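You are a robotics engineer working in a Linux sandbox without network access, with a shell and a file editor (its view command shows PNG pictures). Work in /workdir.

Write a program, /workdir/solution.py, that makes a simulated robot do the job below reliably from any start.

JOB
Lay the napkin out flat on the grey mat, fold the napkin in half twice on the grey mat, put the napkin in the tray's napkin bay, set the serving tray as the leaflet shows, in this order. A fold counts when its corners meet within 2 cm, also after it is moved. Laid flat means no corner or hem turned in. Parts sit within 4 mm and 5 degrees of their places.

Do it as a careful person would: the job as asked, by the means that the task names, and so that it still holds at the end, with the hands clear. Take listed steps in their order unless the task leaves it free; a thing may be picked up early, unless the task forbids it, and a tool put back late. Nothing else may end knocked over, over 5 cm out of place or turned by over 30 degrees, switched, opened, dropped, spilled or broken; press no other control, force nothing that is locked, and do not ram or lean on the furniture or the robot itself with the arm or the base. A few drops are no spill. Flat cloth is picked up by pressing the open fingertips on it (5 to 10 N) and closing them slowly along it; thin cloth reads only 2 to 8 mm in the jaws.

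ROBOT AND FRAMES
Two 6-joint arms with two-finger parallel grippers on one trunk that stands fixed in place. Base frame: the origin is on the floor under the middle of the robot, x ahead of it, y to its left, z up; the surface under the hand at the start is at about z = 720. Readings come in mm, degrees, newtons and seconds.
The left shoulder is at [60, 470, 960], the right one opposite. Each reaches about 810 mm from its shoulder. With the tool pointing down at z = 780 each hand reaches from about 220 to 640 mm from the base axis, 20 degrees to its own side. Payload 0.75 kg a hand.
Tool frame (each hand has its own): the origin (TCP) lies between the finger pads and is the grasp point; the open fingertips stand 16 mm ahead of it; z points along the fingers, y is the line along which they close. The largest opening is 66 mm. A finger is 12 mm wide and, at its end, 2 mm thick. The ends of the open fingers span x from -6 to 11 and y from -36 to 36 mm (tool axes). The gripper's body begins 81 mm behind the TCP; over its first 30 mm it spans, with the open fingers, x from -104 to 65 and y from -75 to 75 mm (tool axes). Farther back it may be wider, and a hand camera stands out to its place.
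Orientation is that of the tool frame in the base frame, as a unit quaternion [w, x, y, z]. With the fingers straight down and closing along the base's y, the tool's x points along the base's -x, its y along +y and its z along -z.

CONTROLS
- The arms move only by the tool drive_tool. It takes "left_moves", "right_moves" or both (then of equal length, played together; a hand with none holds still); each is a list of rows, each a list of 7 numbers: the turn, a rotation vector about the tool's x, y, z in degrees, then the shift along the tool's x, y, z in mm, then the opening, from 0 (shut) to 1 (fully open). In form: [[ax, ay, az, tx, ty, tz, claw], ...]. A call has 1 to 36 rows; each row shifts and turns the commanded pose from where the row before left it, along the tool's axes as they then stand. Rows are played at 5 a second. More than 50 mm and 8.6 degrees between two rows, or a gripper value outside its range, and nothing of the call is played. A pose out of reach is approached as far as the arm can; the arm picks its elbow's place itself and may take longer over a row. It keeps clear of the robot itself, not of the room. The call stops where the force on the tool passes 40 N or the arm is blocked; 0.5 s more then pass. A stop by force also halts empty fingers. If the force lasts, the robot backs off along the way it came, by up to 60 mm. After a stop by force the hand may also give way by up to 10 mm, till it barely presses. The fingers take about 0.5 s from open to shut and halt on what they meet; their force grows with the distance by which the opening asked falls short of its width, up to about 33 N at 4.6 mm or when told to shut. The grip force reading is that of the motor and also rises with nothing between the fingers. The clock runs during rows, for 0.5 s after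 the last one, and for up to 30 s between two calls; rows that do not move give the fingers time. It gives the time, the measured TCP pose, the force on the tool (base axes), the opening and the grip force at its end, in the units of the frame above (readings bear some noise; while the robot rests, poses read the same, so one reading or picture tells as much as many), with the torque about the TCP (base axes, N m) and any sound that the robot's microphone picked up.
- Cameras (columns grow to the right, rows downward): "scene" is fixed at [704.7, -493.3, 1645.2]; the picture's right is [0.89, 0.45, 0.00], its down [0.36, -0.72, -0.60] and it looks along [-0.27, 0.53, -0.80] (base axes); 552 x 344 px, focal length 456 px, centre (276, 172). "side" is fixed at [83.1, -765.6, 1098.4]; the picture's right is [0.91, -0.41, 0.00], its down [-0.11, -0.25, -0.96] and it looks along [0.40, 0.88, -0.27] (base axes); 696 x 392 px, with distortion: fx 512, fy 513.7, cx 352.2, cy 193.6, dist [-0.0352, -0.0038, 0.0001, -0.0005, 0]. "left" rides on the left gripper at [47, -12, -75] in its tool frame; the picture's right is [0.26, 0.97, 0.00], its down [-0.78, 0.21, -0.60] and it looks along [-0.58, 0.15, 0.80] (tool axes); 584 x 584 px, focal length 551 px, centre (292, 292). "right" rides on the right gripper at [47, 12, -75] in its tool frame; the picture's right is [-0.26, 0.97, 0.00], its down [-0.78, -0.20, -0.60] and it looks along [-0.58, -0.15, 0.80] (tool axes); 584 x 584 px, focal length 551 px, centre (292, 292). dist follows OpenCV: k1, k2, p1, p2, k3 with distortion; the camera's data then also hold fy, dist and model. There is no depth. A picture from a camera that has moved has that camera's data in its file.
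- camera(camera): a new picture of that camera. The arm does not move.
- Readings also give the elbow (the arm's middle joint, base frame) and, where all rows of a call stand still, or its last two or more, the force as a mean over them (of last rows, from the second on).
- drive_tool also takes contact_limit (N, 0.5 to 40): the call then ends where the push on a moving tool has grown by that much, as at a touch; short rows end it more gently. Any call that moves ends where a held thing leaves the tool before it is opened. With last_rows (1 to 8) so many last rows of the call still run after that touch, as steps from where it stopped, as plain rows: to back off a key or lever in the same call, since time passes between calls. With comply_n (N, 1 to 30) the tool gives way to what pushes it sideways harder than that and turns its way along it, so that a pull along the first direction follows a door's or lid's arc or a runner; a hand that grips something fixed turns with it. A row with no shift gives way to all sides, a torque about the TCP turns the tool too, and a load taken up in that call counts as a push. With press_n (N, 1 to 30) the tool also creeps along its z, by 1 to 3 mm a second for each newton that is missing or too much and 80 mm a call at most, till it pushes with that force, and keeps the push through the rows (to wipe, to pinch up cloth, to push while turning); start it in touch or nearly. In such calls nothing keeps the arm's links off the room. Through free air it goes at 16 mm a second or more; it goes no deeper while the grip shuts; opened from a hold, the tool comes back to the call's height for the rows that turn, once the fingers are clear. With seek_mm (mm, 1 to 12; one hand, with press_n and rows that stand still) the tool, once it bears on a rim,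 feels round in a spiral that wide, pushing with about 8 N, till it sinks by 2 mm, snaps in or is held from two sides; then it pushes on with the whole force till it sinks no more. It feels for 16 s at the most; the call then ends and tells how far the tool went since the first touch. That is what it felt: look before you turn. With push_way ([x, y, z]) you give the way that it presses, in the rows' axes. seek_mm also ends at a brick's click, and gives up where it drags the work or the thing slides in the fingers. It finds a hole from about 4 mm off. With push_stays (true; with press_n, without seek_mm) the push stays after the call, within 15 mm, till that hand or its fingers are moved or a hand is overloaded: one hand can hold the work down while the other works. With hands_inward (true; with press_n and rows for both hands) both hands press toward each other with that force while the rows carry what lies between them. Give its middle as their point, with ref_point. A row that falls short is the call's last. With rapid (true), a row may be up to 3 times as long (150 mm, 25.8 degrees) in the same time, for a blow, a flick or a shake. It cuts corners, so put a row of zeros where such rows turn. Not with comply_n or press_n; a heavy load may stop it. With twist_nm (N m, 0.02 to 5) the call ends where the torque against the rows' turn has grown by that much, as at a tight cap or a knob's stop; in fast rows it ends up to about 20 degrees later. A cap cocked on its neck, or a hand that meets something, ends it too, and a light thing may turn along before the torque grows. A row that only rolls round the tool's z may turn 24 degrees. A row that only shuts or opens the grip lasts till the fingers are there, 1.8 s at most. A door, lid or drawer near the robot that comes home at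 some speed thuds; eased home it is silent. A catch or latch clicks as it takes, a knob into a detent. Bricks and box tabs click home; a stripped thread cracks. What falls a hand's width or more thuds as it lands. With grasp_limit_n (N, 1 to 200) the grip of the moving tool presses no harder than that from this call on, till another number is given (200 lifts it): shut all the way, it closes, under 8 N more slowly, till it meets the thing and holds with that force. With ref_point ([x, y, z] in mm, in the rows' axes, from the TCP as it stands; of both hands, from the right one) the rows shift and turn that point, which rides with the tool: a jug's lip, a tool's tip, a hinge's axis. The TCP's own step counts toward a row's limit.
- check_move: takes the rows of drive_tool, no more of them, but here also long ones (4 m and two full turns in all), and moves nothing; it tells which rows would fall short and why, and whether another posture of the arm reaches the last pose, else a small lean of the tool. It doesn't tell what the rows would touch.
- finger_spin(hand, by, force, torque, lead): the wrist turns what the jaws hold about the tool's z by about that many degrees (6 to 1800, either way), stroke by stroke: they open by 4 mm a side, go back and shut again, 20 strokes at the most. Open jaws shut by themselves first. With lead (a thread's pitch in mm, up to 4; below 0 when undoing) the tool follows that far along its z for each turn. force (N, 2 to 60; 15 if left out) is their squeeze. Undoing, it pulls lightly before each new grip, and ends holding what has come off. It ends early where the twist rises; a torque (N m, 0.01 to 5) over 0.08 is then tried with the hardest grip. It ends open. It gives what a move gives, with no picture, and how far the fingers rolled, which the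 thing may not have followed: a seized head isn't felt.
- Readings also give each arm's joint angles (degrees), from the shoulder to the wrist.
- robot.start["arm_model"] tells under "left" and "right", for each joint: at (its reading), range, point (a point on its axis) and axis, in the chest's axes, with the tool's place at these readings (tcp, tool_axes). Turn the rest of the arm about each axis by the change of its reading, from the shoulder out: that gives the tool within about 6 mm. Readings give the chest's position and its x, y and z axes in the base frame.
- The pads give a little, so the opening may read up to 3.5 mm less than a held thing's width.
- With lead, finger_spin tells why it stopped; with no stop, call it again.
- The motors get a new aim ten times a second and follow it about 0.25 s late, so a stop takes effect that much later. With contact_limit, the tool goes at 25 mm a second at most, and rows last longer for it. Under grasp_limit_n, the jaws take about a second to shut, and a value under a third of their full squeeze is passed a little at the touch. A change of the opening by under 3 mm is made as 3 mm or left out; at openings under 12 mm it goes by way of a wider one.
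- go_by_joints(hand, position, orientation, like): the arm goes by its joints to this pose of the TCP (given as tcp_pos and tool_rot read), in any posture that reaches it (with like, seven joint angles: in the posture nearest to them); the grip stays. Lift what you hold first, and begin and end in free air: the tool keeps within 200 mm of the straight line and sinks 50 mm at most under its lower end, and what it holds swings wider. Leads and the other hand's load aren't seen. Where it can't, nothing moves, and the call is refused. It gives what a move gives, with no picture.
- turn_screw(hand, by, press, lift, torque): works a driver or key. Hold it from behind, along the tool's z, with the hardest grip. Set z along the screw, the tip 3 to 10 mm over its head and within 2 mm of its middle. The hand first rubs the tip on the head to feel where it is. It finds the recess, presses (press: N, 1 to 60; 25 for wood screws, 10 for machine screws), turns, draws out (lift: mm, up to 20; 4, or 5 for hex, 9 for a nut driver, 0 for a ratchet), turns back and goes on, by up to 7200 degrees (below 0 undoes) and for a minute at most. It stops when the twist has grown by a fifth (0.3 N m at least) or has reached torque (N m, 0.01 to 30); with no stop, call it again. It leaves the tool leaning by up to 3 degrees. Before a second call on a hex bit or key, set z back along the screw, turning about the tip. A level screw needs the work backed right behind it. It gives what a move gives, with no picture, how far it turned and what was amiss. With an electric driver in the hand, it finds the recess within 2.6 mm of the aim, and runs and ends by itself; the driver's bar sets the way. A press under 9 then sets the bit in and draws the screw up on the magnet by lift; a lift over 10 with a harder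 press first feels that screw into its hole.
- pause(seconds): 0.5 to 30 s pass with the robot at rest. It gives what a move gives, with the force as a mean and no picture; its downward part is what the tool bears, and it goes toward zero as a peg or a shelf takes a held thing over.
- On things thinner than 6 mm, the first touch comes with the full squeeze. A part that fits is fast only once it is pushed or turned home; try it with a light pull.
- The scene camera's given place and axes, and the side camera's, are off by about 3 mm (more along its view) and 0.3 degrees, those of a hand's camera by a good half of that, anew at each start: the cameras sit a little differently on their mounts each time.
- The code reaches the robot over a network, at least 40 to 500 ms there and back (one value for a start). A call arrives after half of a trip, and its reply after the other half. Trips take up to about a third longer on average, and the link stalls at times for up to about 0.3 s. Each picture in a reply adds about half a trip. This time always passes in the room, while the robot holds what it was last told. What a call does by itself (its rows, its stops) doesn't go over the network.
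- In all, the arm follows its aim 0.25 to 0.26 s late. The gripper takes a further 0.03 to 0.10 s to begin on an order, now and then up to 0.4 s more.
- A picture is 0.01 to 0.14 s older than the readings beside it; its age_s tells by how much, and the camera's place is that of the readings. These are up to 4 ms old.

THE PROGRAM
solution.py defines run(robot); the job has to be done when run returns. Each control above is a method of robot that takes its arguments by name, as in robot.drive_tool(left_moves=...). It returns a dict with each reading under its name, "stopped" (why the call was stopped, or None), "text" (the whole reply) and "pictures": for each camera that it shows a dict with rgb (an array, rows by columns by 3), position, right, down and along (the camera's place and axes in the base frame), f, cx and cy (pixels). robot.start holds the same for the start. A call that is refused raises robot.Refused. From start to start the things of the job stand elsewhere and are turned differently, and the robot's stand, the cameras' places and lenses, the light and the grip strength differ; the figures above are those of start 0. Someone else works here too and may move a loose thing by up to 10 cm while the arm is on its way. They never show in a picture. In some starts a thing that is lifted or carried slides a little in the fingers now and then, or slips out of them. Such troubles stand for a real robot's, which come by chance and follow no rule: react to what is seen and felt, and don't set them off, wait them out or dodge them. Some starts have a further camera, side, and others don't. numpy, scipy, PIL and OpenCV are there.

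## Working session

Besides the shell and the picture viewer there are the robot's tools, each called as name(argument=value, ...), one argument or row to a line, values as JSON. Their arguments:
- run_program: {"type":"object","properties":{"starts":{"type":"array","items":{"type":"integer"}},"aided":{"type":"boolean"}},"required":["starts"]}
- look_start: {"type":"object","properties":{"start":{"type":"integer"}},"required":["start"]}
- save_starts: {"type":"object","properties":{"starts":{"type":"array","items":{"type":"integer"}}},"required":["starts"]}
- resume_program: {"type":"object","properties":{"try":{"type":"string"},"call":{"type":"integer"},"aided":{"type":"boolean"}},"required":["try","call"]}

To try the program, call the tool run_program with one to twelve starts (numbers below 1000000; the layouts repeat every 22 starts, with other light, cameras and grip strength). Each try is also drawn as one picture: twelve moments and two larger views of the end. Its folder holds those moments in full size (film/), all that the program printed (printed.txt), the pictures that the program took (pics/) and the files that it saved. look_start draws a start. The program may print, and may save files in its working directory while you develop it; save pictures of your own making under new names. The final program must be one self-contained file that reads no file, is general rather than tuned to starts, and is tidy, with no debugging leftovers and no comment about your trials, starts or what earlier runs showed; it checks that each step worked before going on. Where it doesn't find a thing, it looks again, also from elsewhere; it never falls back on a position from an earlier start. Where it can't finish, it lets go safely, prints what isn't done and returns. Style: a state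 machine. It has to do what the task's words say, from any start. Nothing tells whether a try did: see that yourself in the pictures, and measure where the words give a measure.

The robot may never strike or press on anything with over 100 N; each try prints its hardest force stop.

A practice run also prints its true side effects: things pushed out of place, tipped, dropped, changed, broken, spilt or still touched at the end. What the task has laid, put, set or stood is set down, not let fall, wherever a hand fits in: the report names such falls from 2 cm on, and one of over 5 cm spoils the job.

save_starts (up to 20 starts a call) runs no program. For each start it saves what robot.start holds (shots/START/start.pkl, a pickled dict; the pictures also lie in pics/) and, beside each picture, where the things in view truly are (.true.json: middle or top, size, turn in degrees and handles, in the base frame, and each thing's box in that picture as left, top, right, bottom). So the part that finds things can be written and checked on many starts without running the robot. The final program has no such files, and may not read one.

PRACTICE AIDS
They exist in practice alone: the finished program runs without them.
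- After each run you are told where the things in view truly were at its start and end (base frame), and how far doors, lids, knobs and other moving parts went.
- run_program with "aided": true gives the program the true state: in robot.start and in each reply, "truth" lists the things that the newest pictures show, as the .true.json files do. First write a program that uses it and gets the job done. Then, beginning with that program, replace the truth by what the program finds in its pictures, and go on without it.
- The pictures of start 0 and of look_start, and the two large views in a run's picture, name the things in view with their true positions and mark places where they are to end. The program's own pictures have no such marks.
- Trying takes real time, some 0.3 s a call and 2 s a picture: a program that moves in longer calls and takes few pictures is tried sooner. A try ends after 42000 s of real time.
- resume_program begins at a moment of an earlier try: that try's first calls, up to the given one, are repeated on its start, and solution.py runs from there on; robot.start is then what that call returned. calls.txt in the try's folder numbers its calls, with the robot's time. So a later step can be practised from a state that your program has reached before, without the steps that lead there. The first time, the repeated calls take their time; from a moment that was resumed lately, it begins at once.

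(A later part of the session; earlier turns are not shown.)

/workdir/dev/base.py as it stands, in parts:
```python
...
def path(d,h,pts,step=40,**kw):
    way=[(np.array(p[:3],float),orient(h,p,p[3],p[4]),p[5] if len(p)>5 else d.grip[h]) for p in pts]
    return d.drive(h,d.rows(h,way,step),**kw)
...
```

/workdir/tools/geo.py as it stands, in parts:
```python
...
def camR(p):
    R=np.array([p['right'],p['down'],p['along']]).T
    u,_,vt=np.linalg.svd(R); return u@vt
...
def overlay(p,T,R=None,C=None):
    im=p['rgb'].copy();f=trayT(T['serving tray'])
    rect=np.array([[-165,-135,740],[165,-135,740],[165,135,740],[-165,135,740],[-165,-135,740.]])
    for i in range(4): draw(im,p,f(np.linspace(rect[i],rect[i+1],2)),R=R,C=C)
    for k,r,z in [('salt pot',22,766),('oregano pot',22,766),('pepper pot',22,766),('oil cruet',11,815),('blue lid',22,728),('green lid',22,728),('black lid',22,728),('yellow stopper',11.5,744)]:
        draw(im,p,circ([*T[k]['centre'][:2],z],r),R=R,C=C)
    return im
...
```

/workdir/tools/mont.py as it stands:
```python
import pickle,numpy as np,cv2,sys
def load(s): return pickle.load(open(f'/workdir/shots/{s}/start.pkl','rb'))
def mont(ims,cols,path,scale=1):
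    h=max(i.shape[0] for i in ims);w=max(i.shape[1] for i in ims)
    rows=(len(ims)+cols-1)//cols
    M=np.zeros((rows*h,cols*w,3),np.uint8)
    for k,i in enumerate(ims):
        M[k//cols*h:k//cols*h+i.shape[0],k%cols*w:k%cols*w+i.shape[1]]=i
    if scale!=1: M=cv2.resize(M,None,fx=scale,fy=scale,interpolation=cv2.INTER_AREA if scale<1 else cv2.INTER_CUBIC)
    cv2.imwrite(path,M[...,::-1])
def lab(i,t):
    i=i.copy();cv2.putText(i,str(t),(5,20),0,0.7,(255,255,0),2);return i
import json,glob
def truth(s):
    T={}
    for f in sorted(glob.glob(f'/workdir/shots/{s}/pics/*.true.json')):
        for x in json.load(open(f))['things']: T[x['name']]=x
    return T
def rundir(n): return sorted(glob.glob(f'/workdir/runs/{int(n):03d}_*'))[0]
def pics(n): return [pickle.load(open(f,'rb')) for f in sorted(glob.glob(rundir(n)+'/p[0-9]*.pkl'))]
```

View /workdir/view/m.png

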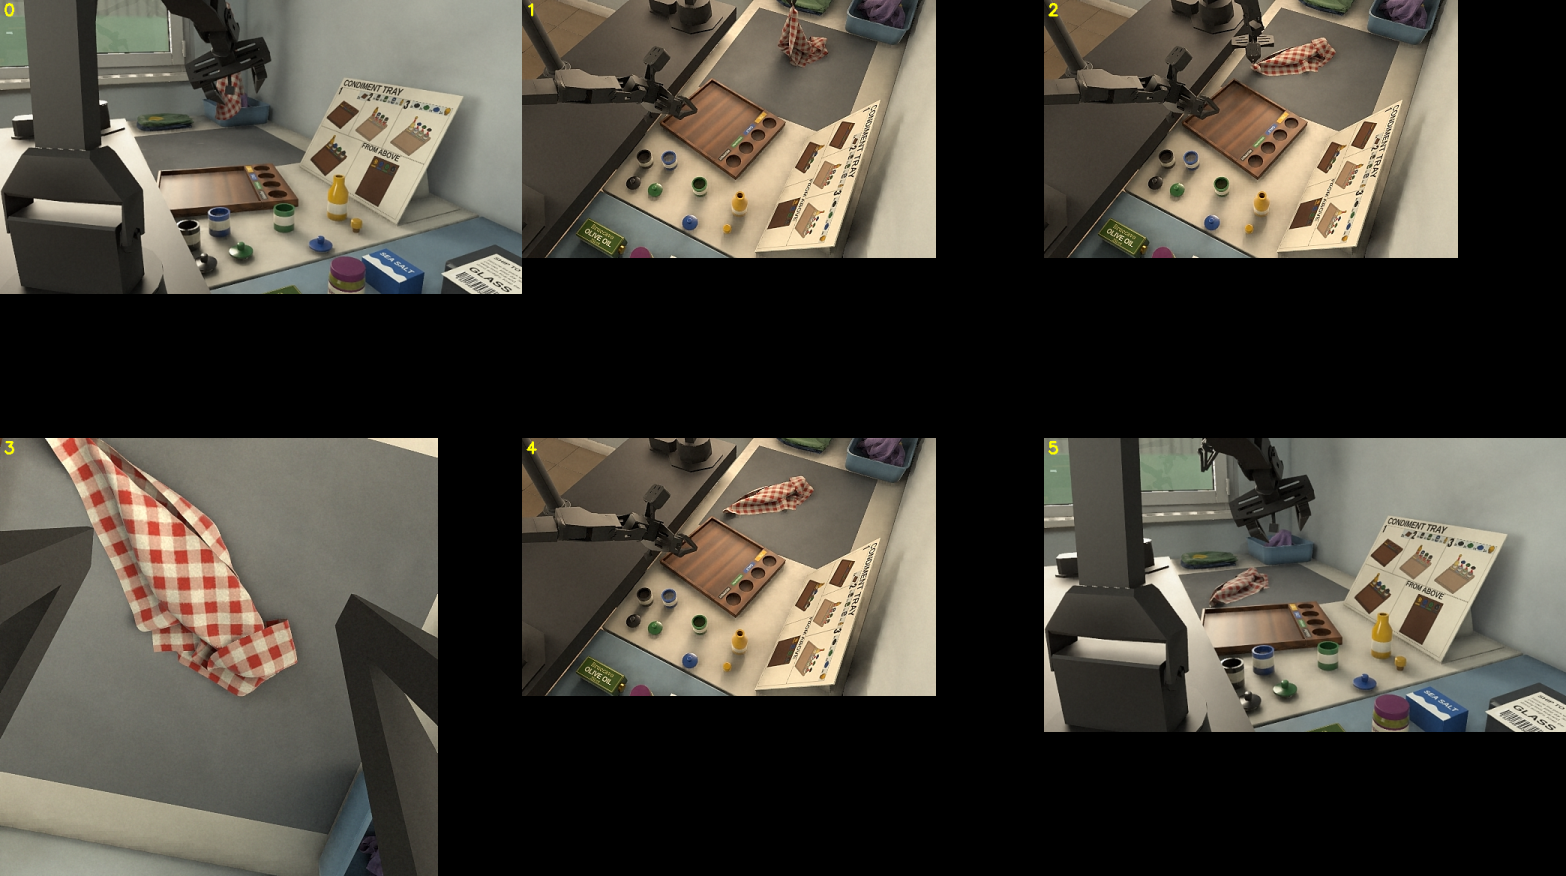

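```bash
cd /workdir; cat > tools/ba.py <<'E'
import sys;sys.path.insert(0,'/workdir/tools')
from geo import *
from scipy.sparse import lil_matrix
def screws(model,q):
    R=np.eye(3);t=np.zeros(3);W=[];Pn=[]
    for j in range(7):
        w=np.array(model['axis'][j]);p=np.array(model['point'][j])
        if not w.any(): continue
        w=w/np.linalg.norm(w)
        W.append(R@w);Pn.append(R@p+t+[0,0,960])
        Rj=Rot.from_rotvec(w*np.radians(q[j]-model['at'][j])).as_matrix()
        t=R@(p-Rj@p)+t;R=R@Rj
    return np.array(W),np.array(Pn)
def fingermask(cam):
    m=np.full((584,584),255,np.uint8)
    a=np.array([[0,118],[135,105],[132,195],[0,435]]);b=np.array([[445,245],[472,192],[584,255],[584,584],[505,584]])
    for q in (a,b):
        q=q.copy()
        if cam=='right': q[:,0]=584-q[:,0]
        cv2.fillPoly(m,[q],0)
    return cv2.erode(m,np.ones((9,9),np.uint8))
def feats(p):
    g=cv2.cvtColor(p['rgb'],cv2.COLOR_RGB2GRAY)
    s=cv2.SIFT_create(contrastThreshold=0.015,enable_precise_upscale=True)
    k,d=s.detectAndCompute(g,fingermask(p['cam']) if p['cam'] in('left','right') else None)
    d=np.sqrt(d/d.sum(1,keepdims=True))
    return np.array([x.pt for x in k])+0.5,d
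def rays(p,u):
    x=(u-[p['cx'],p['cy']])/[p['f'],p.get('fy',p['f'])]
    if 'dist' in p:
        x0=x.copy();k=p['dist']
        for _ in range(5):
            r2=(x**2).sum(1,keepdims=True);x=x0/(1+k[0]*r2+k[1]*r2**2)
    v=np.c_[x,np.ones(len(x))];return v/np.linalg.norm(v,axis=1,keepdims=True)
def matches(P,F):
    out=[]
    for i in range(len(P)):
        for j in range(i):
            S=F[i][1]@F[j][1].T
            o=np.argsort(-S,1)[:,:2];n=np.arange(len(S))
            d=np.sqrt(np.maximum(2-2*S[n[:,None],o],0))
            ok=(d[:,0]<0.75*d[:,1])&(S.argmax(0)[o[:,0]]==n)
            a=F[i][0][ok];b=F[j][0][o[ok,0]]
            if len(a)<12: continue
            ra=rays(P[i],a);rb=rays(P[j],b)
            A=ra@camR(P[i]).T;B=rb@camR(P[j]).T;t=P[i]['position']-P[j]['position']
            nn=np.cross(A,B);gap=np.abs(nn@t)/np.linalg.norm(nn,axis=1)
            k=gap<40
            if k.sum()<12: continue
            E,m=cv2.findEssentialMat(ra[k,:2]/ra[k,2:],rb[k,:2]/rb[k,2:],np.eye(3),cv2.RANSAC,0.999,1.2/550)
            if m is None or m.sum()<12: continue
            m=m.ravel()>0
            out.append((i,j,ra[k][m],rb[k][m]))
    return out
def epi(poses,M):
    r=[]
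    for i,j,a,b in M:
        A=a@poses[i][0].T;B=b@poses[j][0].T;t=poses[i][1]-poses[j][1];t=t/np.linalg.norm(t)
        ta=np.cross(t,A);tb=np.cross(t,B)
        r.append(550*(ta*B).sum(1)/np.sqrt((ta**2).sum(1)+(tb**2).sum(1)))
    return np.concatenate(r)
E
cat > tools/ba1.py <<'E'
from ba import *
P=pics(4)[2:];model=load(0)['arm_model']
F=[feats(p) for p in P];M=matches(P,F)
print([(i+2,j+2,len(a)) for i,j,a,b in M])
M=[(i,j,a[::max(1,len(a)//60)],b[::max(1,len(a)//60)]) for i,j,a,b in M]
for p in P:
    p['W'],p['P']=screws(model[p['cam']],p['read'][p['cam']+'_joint angles']);p['R']=camR(p)
    tcp=np.array(p['read'][p['cam']+'_tcp_pos'])
    # gravity moments (unit masses at elbow, wrist, tool)
    pts=[(p['P'][2],0.8,1),(p['P'][4],0.6,2),((p['P'][4]+tcp)/2,0.9,5)]
    p['g']=np.array([sum(m*np.cross(x-p['P'][j],[0,0,-1])@p['W'][j] for x,m,upto in pts if j<=upto) for j in range(6)])/300
def pose(p,x,mode):
    o=0 if p['cam']=='left' else 24
    dq=x[o:o+6].copy()
    if mode>=1: dq+=x[o+12:o+18]*p['g']
    if mode>=2: dq+=x[o+18:o+24]*np.tanh(p['g']*30)
    R=p['R']@Rot.from_rotvec(x[o+6:o+9],degrees=True).as_matrix();C=p['position']+p['R']@x[o+9:o+12]
    for j in range(5,-1,-1):
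        Rj=Rot.from_rotvec(p['W'][j]*dq[j],degrees=True).as_matrix()
        R=Rj@R;C=Rj@(C-p['P'][j])+p['P'][j]
    return R,C
sig=np.tile([1,1,1,3,3,3,.2,.2,.2,2,2,2]+[2]*6+[1]*6,2)
for mode in (0,1,2):
    f=lambda x:np.r_[epi([pose(p,x,mode) for p in P],M)/0.5,x/sig]
    s=least_squares(f,np.zeros(48),loss='soft_l1')
    e=epi([pose(p,s.x,mode) for p in P],M)
    print(mode,'med',np.median(abs(e)),'90%',np.percentile(abs(e),90));print(s.x.reshape(2,4,6))
    pickle.dump([pose(p,s.x,mode) for p in P],open(f'/tmp/pose{mode}.pkl','wb'))
print('raw',np.median(abs(epi([(p['R'],p['position']) for p in P],M))))
E
cd tools; time python3 ba1.py
```

```text
[(3, 2, 115), (4, 2, 64), (4, 3, 30), (5, 2, 27), (5, 4, 81), (6, 2, 37), (6, 3, 26), (6, 4, 31), (6, 5, 40), (7, 2, 18), (7, 3, 23), (7, 6, 83), (8, 4, 17), (8, 5, 22), (8, 6, 37), (9, 2, 20), (9, 3, 13), (9, 4, 31), (9, 5, 16), (9, 6, 28), (9, 7, 13), (9, 8, 34), (10, 2, 24), (10, 4, 91), (10, 5, 41), (10, 6, 25), (10, 7, 14), (10, 8, 26), (10, 9, 38), (11, 2, 78), (11, 3, 100), (11, 4, 25), (11, 6, 16), (11, 9, 13), (12, 6, 14), (12, 8, 21), (12, 9, 28), (13, 2, 92), (13, 3, 108), (13, 4, 14), (13, 6, 29), (13, 7, 39), (13, 10, 13), (13, 11, 61), (14, 2, 64), (14, 3, 63), (14, 4, 40), (14, 5, 15), (14, 6, 75), (14, 7, 56), (14, 8, 30), (14, 9, 36), (14, 10, 23), (14, 11, 45), (14, 12, 33), (14, 13, 41), (15, 2, 53), (15, 3, 101), (15, 4, 22), (15, 6, 19), (15, 11, 89), (15, 13, 54), (15, 14, 31), (16, 2, 45), (16, 3, 53), (16, 11, 36), (16, 13, 52), (16, 15, 21), (17, 16, 36), (18, 16, 34), (18, 17, 18), (19, 16, 17), (19, 18, 12), (20, 16, 13), (20, 17, 17), (22, 2, 66), (22, 3, 37), (22, 4, 37), (22, 6, 30), (22, 7, 18), (22, 9, 16), (22, 11, 29), (22, 13, 38), (22, 14, 49), (22, 15, 24), (22, 21, 28), (23, 2, 48), (23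, 3, 58), (23, 4, 36), (23, 6, 34), (23, 7, 18), (23, 9, 18), (23, 11, 34), (23, 13, 46), (23, 14, 67), (23, 15, 33), (23, 21, 19), (23, 22, 90), (26, 16, 13), (26, 20, 18), (27, 12, 12), (27, 21, 39), (27, 22, 14), (27, 23, 12), (28, 2, 52), (28, 3, 69), (28, 11, 40), (28, 13, 46), (28, 14, 26), (28, 15, 20), (28, 23, 14)]
0 med 0.20336682234827677 90% 0.7833822962782347
[[[ 0.44 -0.26  0.19  0.15 -0.65 -0.63]
  [-0.   -0.03 -0.11 -0.66  0.41 -3.74]
  [-0.    0.   -0.   -0.    0.    0.  ]
  [-0.    0.   -0.    0.   -0.    0.  ]]

 [[ 0.49  0.06 -0.38 -2.83  2.14  1.95]
  [ 0.14  0.    0.03 -0.4  -0.25  1.41]
  [ 0.    0.    0.    0.    0.    0.  ]
  [ 0.    0.    0.    0.    0.    0.  ]]]
1 med 0.19490030332491654 90% 0.7601339590523858
[[[  0.27  -0.01   0.18   0.14  -0.72  -0.63]
  [  0.06   0.02  -0.08  -0.9    0.42  -3.28]
  [ -0.    -0.02  -0.04 -11.24   0.39  -0.81]
  [  0.     0.     0.     0.     0.    -0.  ]]

 [[  0.57   0.84  -0.86  -2.91   1.91   2.02]
  [  0.05   0.07   0.05  -1.31  -0.43   3.15]
  [  0.    -0.16   0.22  -1.11   0.78  -0.07]
  [  0.     0.     0.     0.     0.     0.  ]]]
2 med 0.19115882489776193 90% 0.7600950708613242
[[[ 0.25 -0.03  0.1   0.14 -0.71 -0.61]
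  [ 0.06  0.01 -0.06 -0.89  0.28 -3.05]
  [ 0.   -0.01 -0.06 -0.05  0.49 -0.13]
  [-0.   -0.03  0.1  -0.41  0.   -3.01]]

 [[ 0.58  0.34 -0.35 -2.93  1.85  2.02]
  [ 0.08  0.02  0.03 -1.11 -0.42  3.61]
  [-0.   -0.13  0.16 -0.06  0.59 -0.03]
  [-0.    0.34 -0.35 -0.48  0.05 -0.24]]]
raw 1.8726256859784751
real	0m19.976s
user	0m27.370s
sys	0m0.311s
```

```bash
cd /workdir; python3 -c "
import sys;sys.path.insert(0,'tools')
from geo import *
P=pics(4);T=truth(0);Q=[0,0]+pickle.load(open('/tmp/pose1.pkl','rb'))
mont([overlay(P[i],T,*Q[i]) for i in (2,12,18,22,27,25)],3,'view/m.png',0.9)"
```

```text
(no output)
```

View /workdir/view/m.png

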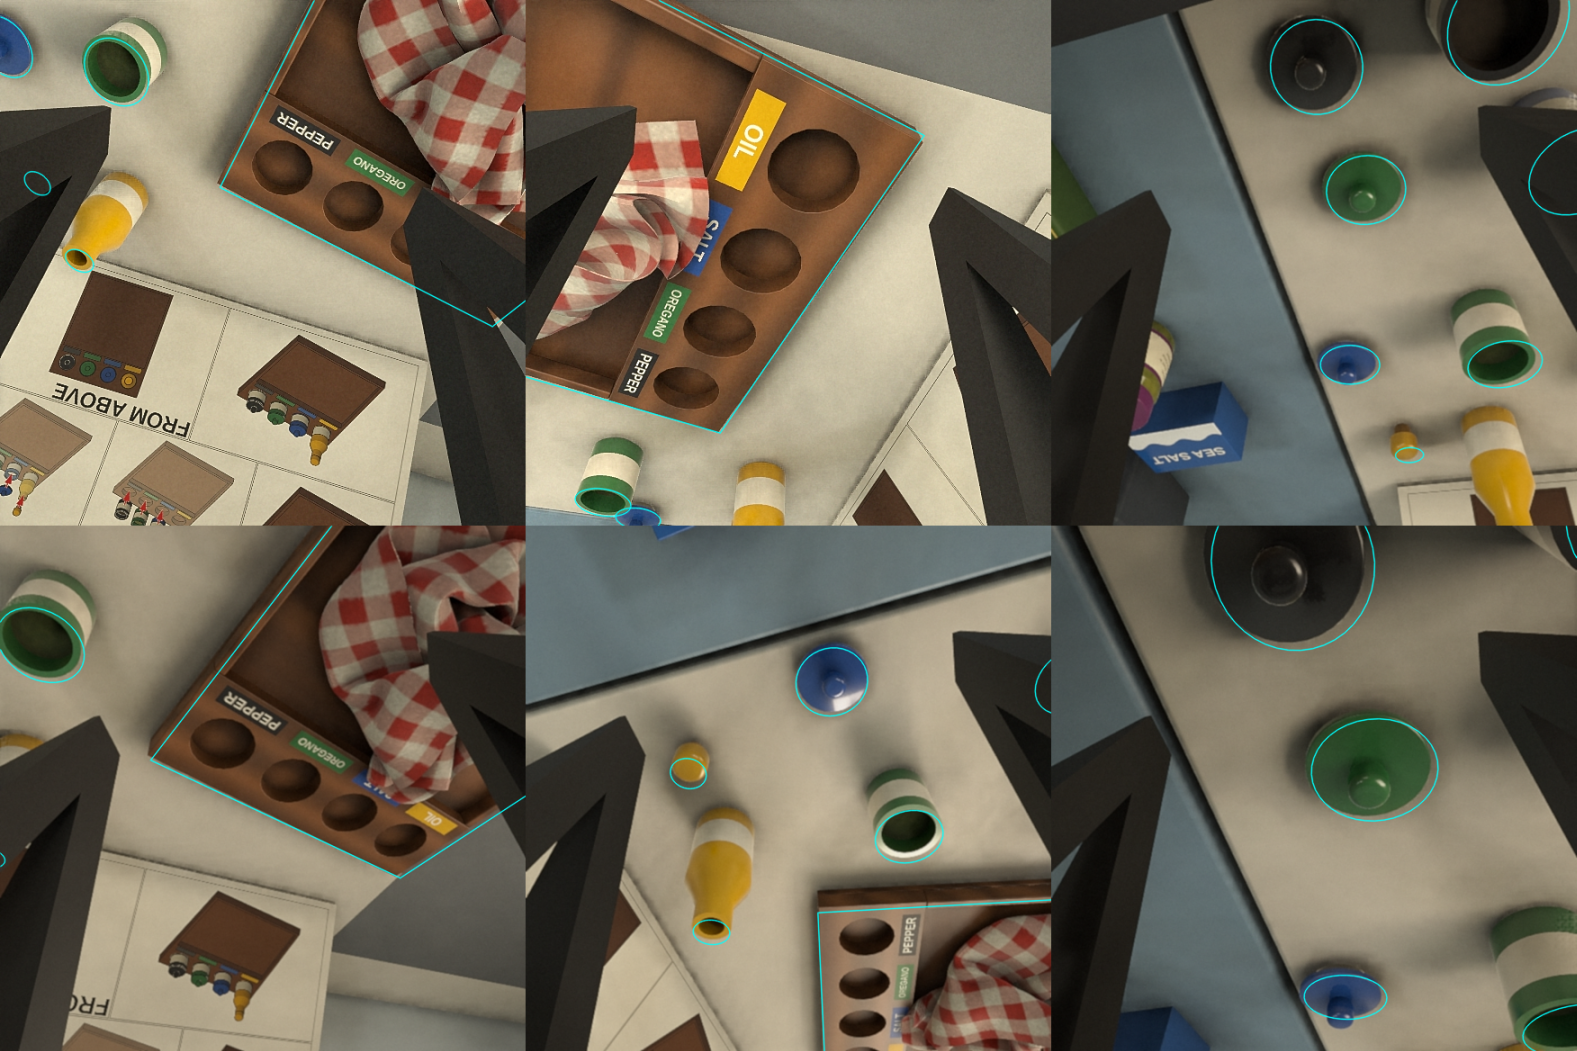

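```bash
mkdir -p /workdir/src; cd /workdir; cat > src/a_core.py <<'E'
"""Lay out and fold a napkin, put it in the tray's bay and set the condiment tray.

Lengths are in mm and angles in degrees; places are in the robot's base frame.
"""
import cv2
import numpy as np
from scipy import ndimage
from scipy.optimize import least_squares
from scipy.spatial.transform import Rotation

TABLE = 720.0
UP = np.array([0.0, 0.0, 1.0])


class Trouble(Exception):
    """A step did not work out."""


# ---------------------------------------------------------------- geometry

def turn(*vector):
    return Rotation.from_rotvec(np.ravel(vector), degrees=True).as_matrix()


def turn_vector(matrix):
    return Rotation.from_matrix(matrix).as_rotvec(degrees=True)


def norm(v):
    return np.linalg.norm(v, axis=-1)


def unit(v):
    v = np.asarray(v, float)
    return v / np.maximum(norm(v), 1e-9)[..., None]


def heading(angle):
    return np.array([np.cos(np.radians(angle)), np.sin(np.radians(angle)), 0.0])


def bearing(v):
    return np.degrees(np.arctan2(v[1], v[0]))


def wrap(angle, period=360.0):
    return (angle + period / 2) % period - period / 2


def at(p, z):
    return np.array([p[0], p[1], z], float)


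def ease(t):
    return t * t * (3 - 2 * t)


# -------------------------------------------------------------------- arms

JAW = 66.0          # widest opening
TIP = 16.0          # the fingertips stand this far ahead of the TCP
FINGERS_DOWN = np.diag([-1.0, 1.0, -1.0])


class Arm:
    """Kinematics of one arm, with the offsets between its motors and its links."""

    LINKS = np.array([[0, 0, 0], [60, 0, 300], [0, 0, 300], [0, 0, 0], [0, 0, 0], [0, 0, 200]], float)
    MOVING = [0, 1, 3, 4, 5, 6]

    def __init__(self, name, start):
        model = start["arm_model"][name]
        self.name = name
        self.shoulder = np.array(model["point"][1]) + start["chest position"]
        s = model["axis"][0][2]
        self.axes = np.array([[0, 0, s], [0, 1, 0], [0, 1, 0], [0, 0, s], [0, 1, 0], [0, 0, s]], float)
        self.limits = np.array(model["range"])[self.MOVING]
        self.offsets = np.zeros(6)
        self.mount = np.zeros(6)
        self.read(start)
        self.command = self.read_pose
        self.opening = min(self.width, JAW)

    def read(self, reply):
        w, x, y, z = reply[self.name + "_tool_rot"]
        self.read_pose = (np.array(reply[self.name + "_tcp_pos"]), Rotation.from_quat([x, y, z, w]).as_matrix())
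        self.joints = np.array(reply[self.name + "_joint angles"])[self.MOVING]
        self.width = reply[self.name + "_grip_width"]
        self.force = np.array(reply.get(self.name + "_mean force", reply[self.name + "_force"]))

    def chain(self, q):
        """The tool's pose, and each joint's axis and place."""
        p, R, axes, places = self.shoulder, np.eye(3), [], []
        for axis, link, angle in zip(self.axes, self.LINKS, q):
            axes.append(R @ axis)
            places.append(p)
            R = R @ turn(axis * angle)
            p = p + R @ link
        return p, R, np.array(axes), np.array(places)

    def solve(self, p, R):
        """Joint angles for a pose, elbow up; None if it is too far or too near."""
        wrist = p - R @ self.LINKS[5] - self.shoulder
        upper, fore, far = norm(self.LINKS[1]), norm(self.LINKS[2]), norm(wrist)
        if not 60 < far < upper + fore - 2:
            return None
        crank = np.degrees(np.arctan2(self.LINKS[1, 0], self.LINKS[1, 2]))
        lean = np.degrees(np.arctan2(norm(wrist[:2]), wrist[2])
                          - np.arccos((upper ** 2 + far ** 2 - fore ** 2) / (2 * upper * far)))
        bend = np.degrees(np.arccos((far ** 2 - upper ** 2 - fore ** 2) / (2 * upper * fore)))
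        rest = (turn(0, 0, bearing(wrist)) @ turn(0, lean + bend, 0)).T @ R
        roll = wrap(bearing(rest[:, 2]), 180)
        rest = turn(0, 0, -roll) @ rest
        pitch = np.degrees(np.arctan2(rest[0, 2], rest[2, 2]))
        spin = bearing((turn(0, -pitch, 0) @ rest)[:, 0])
        s = self.axes[0, 2]
        return np.array([s * bearing(wrist), lean - crank, bend + crank, s * roll, pitch, s * spin])

    def reaches(self, p, R, margin=3.0):
        q = self.solve(p, R)
        if q is None or q[2] < 22:
            return False
        return bool(np.all(q > self.limits[:, 0] + margin) and np.all(q < self.limits[:, 1] - margin))

    def error(self, q, offsets=None):
        """The shift and turn that take a read pose to the true one."""
        p, R = self.chain(q)[:2]
        true_p, true_R = self.chain(q + (self.offsets if offsets is None else offsets))[:2]
        change = true_R @ R.T
        return true_p - change @ p, change

    @property
    def pose(self):
        shift, change = self.error(self.joints)
        return shift + change @ self.read_pose[0], change @ self.read_pose[1]

    @property
    def place(self):
        return self.pose[0]

    def to_motors(self, p, R):
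        q = self.solve(p, R)
        if q is None:
            raise Trouble(f"the {self.name} hand cannot reach {np.round(p)}")
        return self.chain(q - self.offsets)[:2]

    def azimuth(self, p):
        return bearing(np.asarray(p[:2]) - self.shoulder[:2])

    def attitude(self, p, lean=0.0, yaw=None):
        """Fingers down, leaning away from the shoulder; the camera looks toward yaw."""
        azimuth = self.azimuth(p)
        roll = 0.0 if yaw is None else yaw - azimuth
        return turn(0, 0, azimuth) @ turn(0, -lean, 0) @ turn(0, 0, roll) @ FINGERS_DOWN

    def least_lean(self, p, most=100, ahead=0.0):
        """The smallest lean with which a point that far ahead of the TCP is reached."""
        for lean in np.arange(0, most + 1, 2.0):
            R = self.attitude(p, lean)
            if self.reaches(p - R[:, 2] * ahead, R):
                return lean
        return None


# ---------------------------------------------------------------- pictures

FINGER_SHAPES = ([[0, 118], [135, 105], [132, 195], [0, 435]],
                 [[445, 245], [472, 192], [584, 255], [584, 584], [505, 584]])


class View:
    """A picture with its camera; a hand camera's place follows the arm's calibration."""

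    def __init__(self, name, picture, arm=None):
        self.name, self.arm, self.rgb = name, arm, np.asarray(picture["rgb"])
        self.focal = np.array([picture["f"], picture.get("fy", picture["f"])])
        self.centre = np.array([picture["cx"], picture["cy"]])
        self.bulge = np.array(picture.get("dist", [0.0, 0.0]))[:2]
        u, _, v = np.linalg.svd(np.array([picture["right"], picture["down"], picture["along"]]).T)
        self.given = (np.array(picture["position"], float), u @ v)
        self.joints = arm.joints if arm else None
        self.width = arm.width if arm else None
        self.locate()

    def located(self, offsets, mount):
        p, R = self.given
        shift, change = self.arm.error(self.joints, offsets)
        return shift + change @ (p + R @ mount[3:]), change @ R @ turn(mount[:3])

    def locate(self):
        self.eye, self.axes = self.located(self.arm.offsets, self.arm.mount) if self.arm else self.given

    def project(self, points):
        """Pixel indices of points; those behind the camera land far outside."""
        c = (np.asarray(points, float) - self.eye) @ self.axes
        x = np.where(c[..., 2:] > 1, c[..., :2] / np.maximum(c[..., 2:], 1), 50.0)
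        r2 = np.minimum((x ** 2).sum(-1, keepdims=True), 1.5)
        return x * (1 + self.bulge[0] * r2 + self.bulge[1] * r2 ** 2) * self.focal + self.centre - 0.5

    def own_rays(self, pixels):
        x = seen = (np.asarray(pixels, float) + 0.5 - self.centre) / self.focal
        for _ in range(4):
            r2 = (x ** 2).sum(-1, keepdims=True)
            x = seen / (1 + self.bulge[0] * r2 + self.bulge[1] * r2 ** 2)
        return unit(np.concatenate([x, np.ones_like(x[..., :1])], -1))

    def on_level(self, pixels, z):
        rays = self.own_rays(pixels) @ self.axes.T
        return self.eye + rays * ((z - self.eye[2]) / np.minimum(rays[..., 2:], -1e-3))

    def free(self):
        """The part of the picture that the open fingers leave free."""
        mask = np.ones(self.rgb.shape[:2], np.uint8)
        if self.arm:
            for shape in FINGER_SHAPES:
                cv2.fillPoly(mask, [np.array(shape)], 0)
            mask = cv2.erode(mask if self.name == "left" else mask[:, ::-1].copy(), np.ones((11, 11), np.uint8))
        return mask


# ------------------------------------------------------------------ motion

class Body:
    """Both arms and the cameras, moved in true poses."""

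    ROW_MM, ROW_DEGREES, ROWS = 48.0, 8.2, 36

    def __init__(self, robot):
        self.robot = robot
        self.left, self.right = Arm("left", robot.start), Arm("right", robot.start)
        self.arms = (self.left, self.right)

    def other(self, arm):
        return self.right if arm is self.left else self.left

    def take(self, reply):
        for arm in self.arms:
            arm.read(reply)
        return reply

    def view(self, camera):
        arm = camera if isinstance(camera, Arm) else None
        name = arm.name if arm else camera
        return View(name, self.robot.camera(camera=name)["pictures"][name], arm)

    def wait(self, seconds):
        self.take(self.robot.pause(seconds=seconds))

    def drive(self, aims, **options):
        """Play rows through the aims, {arm: [(place, axes, opening), ...]} as the motors read them."""
        count = len(next(iter(aims.values())))
        for first in range(0, count, self.ROWS):
            moves = {}
            for arm, poses in aims.items():
                rows = moves[arm.name + "_moves"] = []
                for p, R, opening in poses[first:first + self.ROWS]:
                    last_p, last_R = arm.command
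                    row = [*turn_vector(last_R.T @ R), *(last_R.T @ (p - last_p)), np.clip(opening / JAW, 0, 1)]
                    rows.append([float(v) for v in row])
                    arm.command, arm.opening = (p, R), opening
            stopped = self.take(self.robot.drive_tool(**moves, **options))["stopped"]
            if stopped or "press_n" in options:
                for arm in aims:
                    arm.command = arm.read_pose
            if stopped:
                return stopped
        return None

    def follow(self, curves, speed=200.0, eased=True, **options):
        """Move along curves, {arm: t -> (place, axes, opening)} with t from 0 to 1, at up to speed mm/s."""
        fine = np.linspace(0, 1, 25)
        effort = np.zeros(len(fine) - 1)
        begins = {}
        for arm, curve in curves.items():
            poses = [arm.to_motors(*curve(t)[:2]) for t in fine]
            begins[arm] = (arm.command[0] - poses[0][0], turn_vector(arm.command[1] @ poses[0][1].T))
            poses = [self.blend(pose, begins[arm], t) for pose, t in zip(poses, fine)]
            effort = np.maximum(effort, [max(norm(b[0] - a[0]) / min(speed / 5, self.ROW_MM - 3),
                                             norm(turn_vector(a[1].T @ b[1])) / (self.ROW_DEGREES - 0.6))
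                                         for a, b in zip(poses, poses[1:])])
        done = np.concatenate([[0], np.cumsum(effort + 1e-6)])
        ramp = 2 if eased and done[-1] > 2 else 0
        count = int(np.ceil(done[-1])) + ramp
        steps = np.minimum(np.minimum(np.arange(count) + 1, count - np.arange(count)), ramp + 1)
        times = np.interp(np.cumsum(steps) / steps.sum() * done[-1], done, fine)
        aims = {arm: [(*self.blend(arm.to_motors(*curve(t)[:2]), begins[arm], t), curve(t)[2]) for t in times]
                for arm, curve in curves.items()}
        return self.drive(aims, **options)

    @staticmethod
    def blend(pose, gap, t):
        return pose[0] + gap[0] * (1 - t), turn(gap[1] * (1 - t)) @ pose[1]

    @staticmethod
    def stance(arm):
        """The tool's place, lean and yaw, as attitude() takes them."""
        p, R = arm.pose
        azimuth = arm.azimuth(p)
        local = turn(0, 0, -azimuth) @ R @ FINGERS_DOWN
        lean = np.degrees(np.arctan2(-local[0, 2], local[2, 2]))
        return p, lean, azimuth + bearing((turn(0, lean, 0) @ local)[:, 0])

    def route(self, arm, *stops):
        """A curve from here through stops (place, lean, yaw[, opening]); None keeps a value."""
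        p, lean, yaw = self.stance(arm)
        keys = [[*p, lean, wrap(yaw - arm.azimuth(p)), arm.opening]]
        for stop in stops:
            p, lean, yaw, opening = (*stop, None, None, None)[:4]
            last = keys[-1]
            yaw = last[4] + arm.azimuth(last) if yaw is None else yaw
            keys.append([*p, last[3] if lean is None else lean, wrap(yaw - arm.azimuth(p)),
                         last[5] if opening is None else opening])
        keys = np.array(keys, float)

        def curve(t):
            k = np.array([np.interp(t * len(stops), np.arange(len(keys)), column) for column in keys.T])
            return k[:3], arm.attitude(k, k[3], k[4] + arm.azimuth(k)), k[5]
        return curve

    def go(self, arm, *stops, **options):
        return self.follow({arm: self.route(arm, *stops)}, **options)

    def go_both(self, left_stops, right_stops, **options):
        return self.follow({self.left: self.route(self.left, *left_stops),
                            self.right: self.route(self.right, *right_stops)}, **options)

    def grip(self, arm, opening, rows=1, **options):
        return self.drive({arm: [(*arm.command, w) for w in np.linspace(arm.opening, opening, rows + 1)[1:]]},
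                          **options)
E
cat > src/b_calib.py <<'E'


# ------------------------------------------------------------- calibration

def features(view):
    sift = cv2.SIFT_create(nfeatures=1200, contrastThreshold=0.012, enable_precise_upscale=True)
    points, words = sift.detectAndCompute(cv2.cvtColor(view.rgb, cv2.COLOR_RGB2GRAY), view.free())
    if len(points) < 12:
        return np.zeros((0, 3)), np.zeros((0, 128))
    return view.own_rays([p.pt for p in points]), np.sqrt(words / words.sum(1, keepdims=True))


def common_rays(a, b, seen_a, seen_b):
    """Rays of two views to the same spots, in each camera's own axes; None if there are few."""
    if min(len(seen_a[0]), len(seen_b[0])) < 12:
        return None
    likeness = seen_a[1] @ seen_b[1].T
    best = np.argsort(-likeness, 1)[:, :2]
    index = np.arange(len(likeness))
    gaps = np.sqrt(np.maximum(2 - 2 * likeness[index[:, None], best], 0))
    rays_a, rays_b = seen_a[0], seen_b[0][best[:, 0]]
    across = unit(np.cross(rays_a @ a.axes.T, rays_b @ b.axes.T))
    good = ((gaps[:, 0] < 0.78 * gaps[:, 1]) & (likeness.argmax(0)[best[:, 0]] == index)
            & (np.abs(across @ (a.eye - b.eye)) < 60))
    rays_a, rays_b = rays_a[good], rays_b[good]
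    if len(rays_a) < 12:
        return None
    _, kept = cv2.findEssentialMat(rays_a[:, :2] / rays_a[:, 2:], rays_b[:, :2] / rays_b[:, 2:], np.eye(3),
                                   cv2.RANSAC, 0.999, 1.2 / a.focal[0])
    if kept is None or kept.sum() < 12:
        return None
    kept = np.flatnonzero(kept)
    kept = kept[np.linspace(0, len(kept) - 1, min(len(kept), 60)).astype(int)]
    return rays_a[kept], rays_b[kept]


def calibrate(arms, views):
    """Fit the joint offsets and camera mounts so that rays to the same spots meet.

    Returns the median miss in pixels and, for each arm, the number of rays it was fitted to.
    """
    seen = [features(view) for view in views]
    pairs = [(i, j, common_rays(views[i], views[j], seen[i], seen[j])) for i in range(len(views)) for j in range(i)]
    pairs = [(i, j, *rays) for i, j, rays in pairs if rays]
    if not pairs:
        return np.inf, [0, 0]
    first, second = (np.concatenate([[pair[k]] * len(pair[2]) for pair in pairs]) for k in (0, 1))
    rays_a, rays_b = (np.concatenate([pair[k] for pair in pairs]) for k in (2, 3))
    spread = np.tile([0.4, 0.4, 0.4, 3, 3, 3, 0.2, 0.2, 0.2, 1.5, 1.5, 2.5], len(arms))

    def misses(x):
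        x = dict(zip(arms, x.reshape(-1, 2, 6)))
        eyes, axes = map(np.array, zip(*[view.located(*x[view.arm]) for view in views]))
        a, b = np.einsum("nij,nj->ni", axes[first], rays_a), np.einsum("nij,nj->ni", axes[second], rays_b)
        base = unit(eyes[first] - eyes[second])
        across = np.cross(base, a)
        return views[0].focal[0] * (across * b).sum(1) / np.hypot(norm(across), norm(np.cross(base, b)))

    x = np.zeros(len(spread))
    for scale in (8.0, 2.0, 0.6, 0.6):
        weights = 1 / np.sqrt(1 + (misses(x) / scale) ** 2) if x.any() else 1.0
        x = least_squares(lambda v: np.concatenate([misses(v) * weights / scale, 2 * v / spread]), x,
                          loss="soft_l1", max_nfev=12).x
    for arm, (offsets, mount) in zip(arms, x.reshape(-1, 2, 6)):
        arm.offsets, arm.mount = offsets, mount
    for view in views:
        view.locate()
    good = np.abs(misses(x)) < 1
    owner = np.array([arms.index(view.arm) for view in views])
    return np.median(np.abs(misses(x))), [int((good & ((owner[first] == k) | (owner[second] == k))).sum())
                                          for k in range(len(arms))]
E
cat > src/z_dev.py <<'E'


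# ==== development only ====
import pickle, time
np.set_printoptions(suppress=True, precision=1, linewidth=200)
class _D: n = 0; truth = {}; t0 = time.time(); log = []; now = 0; last = None; tag = ''
class _Spy:
    def __init__(s, robot):
        s._r = robot; s.start = robot.start; s.Refused = robot.Refused; _D.last = robot.start; _D.t0 = time.time(); _D.calls = 0
        for t in robot.start.get('truth', []): _D.truth[t['name']] = t
    def __getattr__(s, name):
        f = getattr(s._r, name)
        def call(**kw):
            r = f(**kw); _D.calls += 1
            for t in r.get('truth') or []: _D.truth[t['name']] = t
            if 'time' in r: _D.now = r['time']; _D.last = r
            if r.get('stopped'): print('   STOP', name, r['stopped'], flush=True)
            if name == 'camera':
                p = dict(r['pictures'][kw['camera']])
                p.update(cam=kw['camera'], tag=_D.tag, truth=r.get('truth'), calls=_D.calls, cal={a.name: (a.offsets, a.mount) for a in _D.body.arms},
                         read={k: v for k, v in _D.last.items() if k not in ('pictures', 'text', 'truth', 'arm_model')})
                pickle.dump(p, open(f'p{_D.n:03d}.pkl', 'wb')); _D.n += 1
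            return r
        return call
def dev_body(robot):
    _D.body = Body(_Spy(robot)) if 'arm_model' in robot.start else None
    if _D.body is None:
        robot.start['arm_model'] = pickle.load(open('/workdir/shots/0/start.pkl', 'rb'))['arm_model']
        _D.body = Body(_Spy(robot))
    return _D.body
def show(arm, tag=''):
    p, lean, yaw = Body.stance(arm)
    print(f'[{_D.calls}] t={_D.now} real={time.time() - _D.t0:.0f}', tag, arm.name, p, f'lean {lean:.1f} yaw {yaw:.1f} w {arm.width}', 'F', arm.force, 'q', arm.joints, flush=True)
def nap(tag=''):
    t = _D.truth.get('napkin')
    if t: print(f'[{_D.calls}] t={_D.now} real={time.time() - _D.t0:.0f}', tag, 'NAP', np.array(t['own_corners']).astype(int).tolist(), 'open', t['lies_open'], 'top', t['top_z'],
                {k: v for k, v in t.items() if k not in ('own_corners', 'lies_open', 'top_z', 'name', 'centre', 'corners')}, flush=True)
def pic(b, cam, tag=''):
    _D.tag = tag; v = b.view(cam); _D.tag = ''; return v
def corners(): return np.array(_D.truth['napkin']['own_corners'])
E
cat > mk.sh <<'E'
cd /workdir; cat src/[a-y]_*.py src/z_dev.py dev/$1.py > solution.py; python3 -m py_compile solution.py
E
cat > dev/c1.py <<'E'
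def run(robot):
    b=dev_body(robot); L,R=b.arms
    print([ (a.chain(a.joints)[0]-a.place, a.solve(*a.pose)-a.joints) for a in b.arms])
    V=[]; log=[]
    plan=[(((300,330,1080),-10,-30),((230,-280,1050),-5,10)),
          (((250,170,1060),0,10),((330,-330,1020),-15,60)),
          (((430,330,980),-15,-95),((260,-170,940),5,-20)),
          (((330,110,940),15,-40),((470,-330,960),0,110)),
          (((300,400,1000),0,-30),((300,-40,1030),5,20)),
          (((300,400,1000),0,-30),((380,-60,930),25,70)),
          (((400,30,960),20,0),((300,-400,1000),0,30)),
          (((480,120,1000),10,-130),((380,-330,900),15,40)),
          ]
    last=(None,None)
    for l,r in plan:
        b.go_both([l],[r],speed=240); 
        for a,s,o in zip(b.arms,(l,r),last):
            log.append((a.name,a.solve(*a.command),a.joints))
            if s!=o: V.append(pic(b,a))
        last=(l,r)
    t=time.time();print(calibrate(b.arms,V),time.time()-t)
    for a in b.arms: print(a.offsets.round(2).tolist(),a.mount.round(2).tolist())
    pickle.dump(log,open('log.pkl','wb'))
    pic(b,'scene')
E
sh mk.sh c1
```

```text
(no output)
```

run_program(
  starts=[0,3,10],
  aided=true,
)

```text
start 0: the program ran to its end; ended at 36 s after 24 calls; force stops 0; side effects: none; picture: runs/010_start0/film.png
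truly, at the start (base frame, mm): napkin middle [333.0, 119.0, 747.0], its own corners [[267.0, 235.0, 727.0], [263.0, 62.0, 727.0], [325.0, 111.0, 797.0], [442.0, 194.0, 727.0]], 21% lying open; grey mat top [468.0, 520.0, 720.0], turned -90.0 degrees; serving tray middle [363.0, 120.0, 730.0], turned -102.0 degrees; oil cruet middle [547.0, -129.0, 767.0], turned -163.0 degrees; yellow stopper middle [545.0, -200.0, 733.0], turned -137.0 degrees; salt pot middle [290.0, -90.0, 743.0], turned 93.0 degrees; blue lid middle [442.0, -228.0, 732.0], turned -61.0 degrees; oregano pot middle [417.0, -126.0, 743.0], turned -5.0 degrees; green lid middle [299.0, -188.0, 732.0], turned -81.0 degrees; pepper pot middle [219.0, -120.0, 743.0], turned 157.0 degrees; black lid middle [228.0, -198.0, 732.0], turned -110.0 degrees; caper jar middle [393.0, -375.0, 753.0], turned -90.0 degrees; olive oil tin middle [262.0, -375.0, 740.0], turned 0.0 degrees; sea salt box middle [483.0, -370.0, 740.0], turned -86.0 degrees; tray leaflet middle [732.0, -8.0, 853.0], turned -90.0 degrees
truly, at the end (base frame, mm): napkin middle [333.0, 119.0, 747.0], its own corners [[267.0, 235.0, 727.0], [263.0, 62.0, 727.0], [325.0, 111.0, 797.0], [442.0, 194.0, 727.0]], 21% lying open; grey mat top [468.0, 520.0, 720.0], turned -90.0 degrees; serving tray middle [363.0, 120.0, 730.0], turned -102.0 degrees; oil cruet middle [547.0, -129.0, 767.0], turned -163.0 degrees; yellow stopper middle [545.0, -200.0, 733.0], turned -137.0 degrees; salt pot middle [290.0, -90.0, 743.0], turned 93.0 degrees; blue lid middle [442.0, -228.0, 732.0], turned -61.0 degrees; oregano pot middle [417.0, -126.0, 743.0], turned -5.0 degrees; green lid middle [299.0, -188.0, 732.0], turned -81.0 degrees; pepper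 pot middle [219.0, -120.0, 743.0], turned 157.0 degrees; black lid middle [228.0, -198.0, 732.0], turned -110.0 degrees; caper jar middle [393.0, -375.0, 753.0], turned -90.0 degrees; sea salt box middle [483.0, -370.0, 740.0], turned -86.0 degrees; olive oil tin middle [262.0, -375.0, 740.0], turned 0.0 degrees; shipping label middle [543.0, -495.0, 795.0], turned -90.0 degrees; brown carton left top flap middle [400.0, -540.0, 728.0], turned to 0.0 degrees (shut 90.0, open 0.0)
truly, parts that move: brown carton left bottom flap turns from 90 (shut) to 0 (open) degrees: 0 at the start, 0 to 0 on the way, 0 at the end; brown carton left wall turns from 90 (shut) to 0 (open) degrees: 2 at the start, 2 to 2 on the way, 2 at the end; brown carton left top flap turns from 90 (shut) to 0 (open) degrees: 0 at the start, 0 to 0 on the way, 0 at the end
[(array([ 0.7, -0.4, -0.1]), array([ 0. , -0.1,  0.1,  0. ,  0. , -0. ])), (array([ 0.5,  0.3, -0.1]), array([ 0.1, -0.1,  0.2, -0.1, -0. ,  0.1]))]
(np.float64(0.2242383141085655), [705, 894]) 3.511068344116211
[0.49, -0.24, 0.06, 0.15, -0.57, -0.59] [-0.03, -0.08, -0.04, -0.34, 0.55, -3.87]
[0.43, -0.07, -0.17, -2.81, 2.13, 2.0] [0.18, 0.01, 0.01, -0.1, 1.25, 0.32]

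start 3: the program ran to its end; ended at 37 s after 24 calls; force stops 0; side effects: none; picture: runs/010_start3/film.png
truly, at the start (base frame, mm): napkin middle [459.0, -83.0, 747.0], its own corners [[380.0, 24.0, 727.0], [396.0, -148.0, 727.0], [452.0, -93.0, 797.0], [559.0, 3.0, 727.0]], 21% lying open; grey mat top [568.0, 320.0, 720.0], turned -90.0 degrees; tray's napkin bay top [449.0, -75.0, 726.0], turned -96.0 degrees; serving tray middle [489.0, -79.0, 730.0], turned -96.0 degrees; oil cruet middle [654.0, -321.0, 767.0], turned 137.0 degrees; yellow stopper middle [579.0, -370.0, 733.0], turned 22.0 degrees; salt pot middle [600.0, -454.0, 743.0], turned -26.0 degrees; blue lid middle [311.0, -444.0, 732.0], turned -86.0 degrees; oregano pot middle [478.0, -413.0, 743.0], turned -38.0 degrees; green lid middle [394.0, -305.0, 732.0], turned 136.0 degrees; pepper pot middle [315.0, -332.0, 743.0], turned -85.0 degrees; black lid middle [547.0, -304.0, 732.0], turned 19.0 degrees; olive oil tin middle [362.0, -575.0, 740.0], turned 0.0 degrees; caper jar middle [493.0, -575.0, 753.0], turned -90.0 degrees; sea salt box middle [583.0, -570.0, 740.0], turned -86.0 degrees
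truly, at the end (base frame, mm): napkin middle [459.0, -83.0, 747.0], its own corners [[380.0, 24.0, 727.0], [396.0, -148.0, 727.0], [452.0, -93.0, 797.0], [559.0, 3.0, 727.0]], 21% lying open; grey mat top [568.0, 320.0, 720.0], turned -90.0 degrees; tray's napkin bay top [449.0, -75.0, 726.0], turned -96.0 degrees; serving tray middle [489.0, -79.0, 730.0], turned -96.0 degrees; oil cruet middle [654.0, -321.0, 767.0], turned 137.0 degrees; yellow stopper middle [579.0, -370.0, 733.0], turned 22.0 degrees; salt pot middle [600.0, -454.0, 743.0], turned -26.0 degrees; blue lid middle [311.0, -444.0, 732.0], turned -86.0 degrees; oregano pot middle [478.0, -413.0, 743.0], turned -38.0 degrees; green lid middle [394.0, -305.0, 732.0], turned 136.0 degrees; pepper pot middle [315.0, -332.0, 743.0], turned -85.0 degrees; black lid middle [547.0, -304.0, 732.0], turned 19.0 degrees; olive oil tin middle [362.0, -575.0, 740.0], turned 0.0 degrees; caper jar middle [493.0, -575.0, 753.0], turned -90.0 degrees; sea salt box middle [583.0, -570.0, 740.0], turned -86.0 degrees; brown carton left wall middle [418.0, -740.0, 728.0], turned to 2.0 degrees (shut 90.0, open 0.0)
truly, parts that move: brown carton left wall turns from 90 (shut) to 0 (open) degrees: 2 at the start, 2 to 2 on the way, 2 at the end
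[(array([ 0.1, -0.2, -1.1]), array([ 0. , -0.2,  0.1, -0.1, -0. , -0. ])), (array([ 0.2,  0.4, -0.7]), array([ 0. , -0.2,  0.1, -0.1, -0. ,  0.1]))]
(np.float64(0.22453798286543392), [373, 679]) 4.0732057094573975
[-0.14, -0.22, 0.55, 0.44, -0.07, -0.29] [0.11, -0.24, -0.07, -0.92, -1.06, -0.46]
[-0.04, 0.12, -0.04, 0.07, 0.72, -4.19] [0.18, 0.02, 0.02, -0.54, -0.83, 2.7]

start 10: the program ran to its end; ended at 34 s after 24 calls; force stops 0; side effects: none; picture: runs/010_start10/film.png
truly, at the start (base frame, mm): napkin middle [393.0, 200.0, 747.0], its own corners [[318.0, 310.0, 727.0], [327.0, 138.0, 727.0], [386.0, 191.0, 797.0], [496.0, 282.0, 727.0]], 21% lying open; grey mat top [518.0, 570.0, 720.0], turned -90.0 degrees; tray's napkin bay top [384.0, 209.0, 726.0], turned -98.0 degrees; serving tray middle [423.0, 203.0, 730.0], turned -98.0 degrees; oil cruet middle [350.0, -143.0, 767.0], turned 151.0 degrees; yellow stopper middle [411.0, -47.0, 733.0], turned -2.0 degrees; salt pot middle [269.0, -73.0, 743.0], turned 100.0 degrees; blue lid middle [573.0, -166.0, 732.0], turned -26.0 degrees; oregano pot middle [427.0, -177.0, 743.0], turned 14.0 degrees; green lid middle [478.0, -9.0, 732.0], turned 55.0 degrees; pepper pot middle [255.0, -151.0, 743.0], turned -120.0 degrees; black lid middle [566.0, -64.0, 732.0], turned -8.0 degrees; brown carton back wall middle [368.0, -665.0, 731.0], turned to 178.0 degrees (shut 90.0, open 0.0); brown carton back top flap middle [454.0, -665.0, 731.0], turned to 0.0 degrees (shut 90.0, open 0.0); brown carton right wall middle [368.0, -700.0, 724.0], turned to 2.0 degrees (shut 90.0, open 0.0); brown carton back bottom flap middle [281.0, -665.0, 731.0], turned to 0.0 degrees (shut 90.0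, open 0.0)
truly, at the end (base frame, mm): napkin middle [393.0, 200.0, 747.0], its own corners [[318.0, 310.0, 727.0], [327.0, 138.0, 727.0], [386.0, 191.0, 797.0], [496.0, 282.0, 727.0]], 21% lying open; grey mat top [518.0, 570.0, 720.0], turned -90.0 degrees; serving tray middle [423.0, 203.0, 730.0], turned -98.0 degrees; oil cruet middle [350.0, -143.0, 767.0], turned 151.0 degrees; yellow stopper middle [411.0, -47.0, 733.0], turned -2.0 degrees; salt pot middle [269.0, -73.0, 743.0], turned 100.0 degrees; blue lid middle [573.0, -166.0, 732.0], turned -26.0 degrees; oregano pot middle [427.0, -177.0, 743.0], turned 14.0 degrees; green lid middle [478.0, -9.0, 732.0], turned 55.0 degrees; pepper pot middle [255.0, -151.0, 743.0], turned -120.0 degrees; black lid middle [566.0, -64.0, 732.0], turned -8.0 degrees; caper jar middle [443.0, -325.0, 753.0], turned -90.0 degrees; olive oil tin middle [312.0, -325.0, 740.0], turned 0.0 degrees; sea salt box middle [533.0, -320.0, 740.0], turned -86.0 degrees; brown carton left wall middle [368.0, -490.0, 728.0], turned to 2.0 degrees (shut 90.0, open 0.0); brown carton left top flap middle [450.0, -490.0, 728.0], turned to 0.0 degrees (shut 90.0, open 0.0)
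truly, parts that move: brown carton back wall turns from 90 (shut) to 0 (open) degrees: 178 at the start, 178 to 178 on the way, 178 at the end; brown carton back top flap turns from 90 (shut) to 0 (open) degrees: 0 at the start, 0 to 0 on the way, 0 at the end; brown carton right wall turns from 90 (shut) to 0 (open) degrees: 2 at the start, 2 to 2 on the way, 2 at the end; brown carton back bottom flap turns from 90 (shut) to 0 (open) degrees: 0 at the start, 0 to 0 on the way, 0 at the end; brown carton left bottom flap turns from 90 (shut) to 0 (open) degrees: 0 at the start, 0 to 0 on the way, 0 at the end; brown carton left wall turns from 90 (shut) to 0 (open) degrees: 2 at the start, 2 to 2 on the way, 2 at the end; brown carton front bottom flap turns from 90 (shut) to 0 (open) degrees: 0 at the start, 0 to 0 on the way, 0 at the end; brown carton left top flap turns from 90 (shut) to 0 (open) degrees: 0 at the start, 0 to 0 on the way, 0 at the end
[(array([ 0.3, -0.2, -0.1]), array([-0. , -0.2,  0.1,  0. , -0.1,  0.1])), (array([ 0.6, -0.3,  0.2]), array([-0. , -0.1,  0.2,  0.1, -0.1,  0. ]))]
(np.float64(0.17954962447119158), [875, 790]) 3.4043350219726562
[-0.21, 0.22, -0.36, 0.44, 0.45, -1.82] [-0.11, -0.05, -0.02, -1.07, 0.14, -0.43]
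[-0.94, -0.19, 0.43, 2.69, -0.52, -1.23] [-0.19, 0.07, 0.06, -1.13, -0.41, -3.04]
```

```bash
cd /workdir; ls runs
```

```text
003_start0
004_start0
005_start0
006_start0
007_start0
008_start0
009_start0
010_start0
010_start10
010_start3
```

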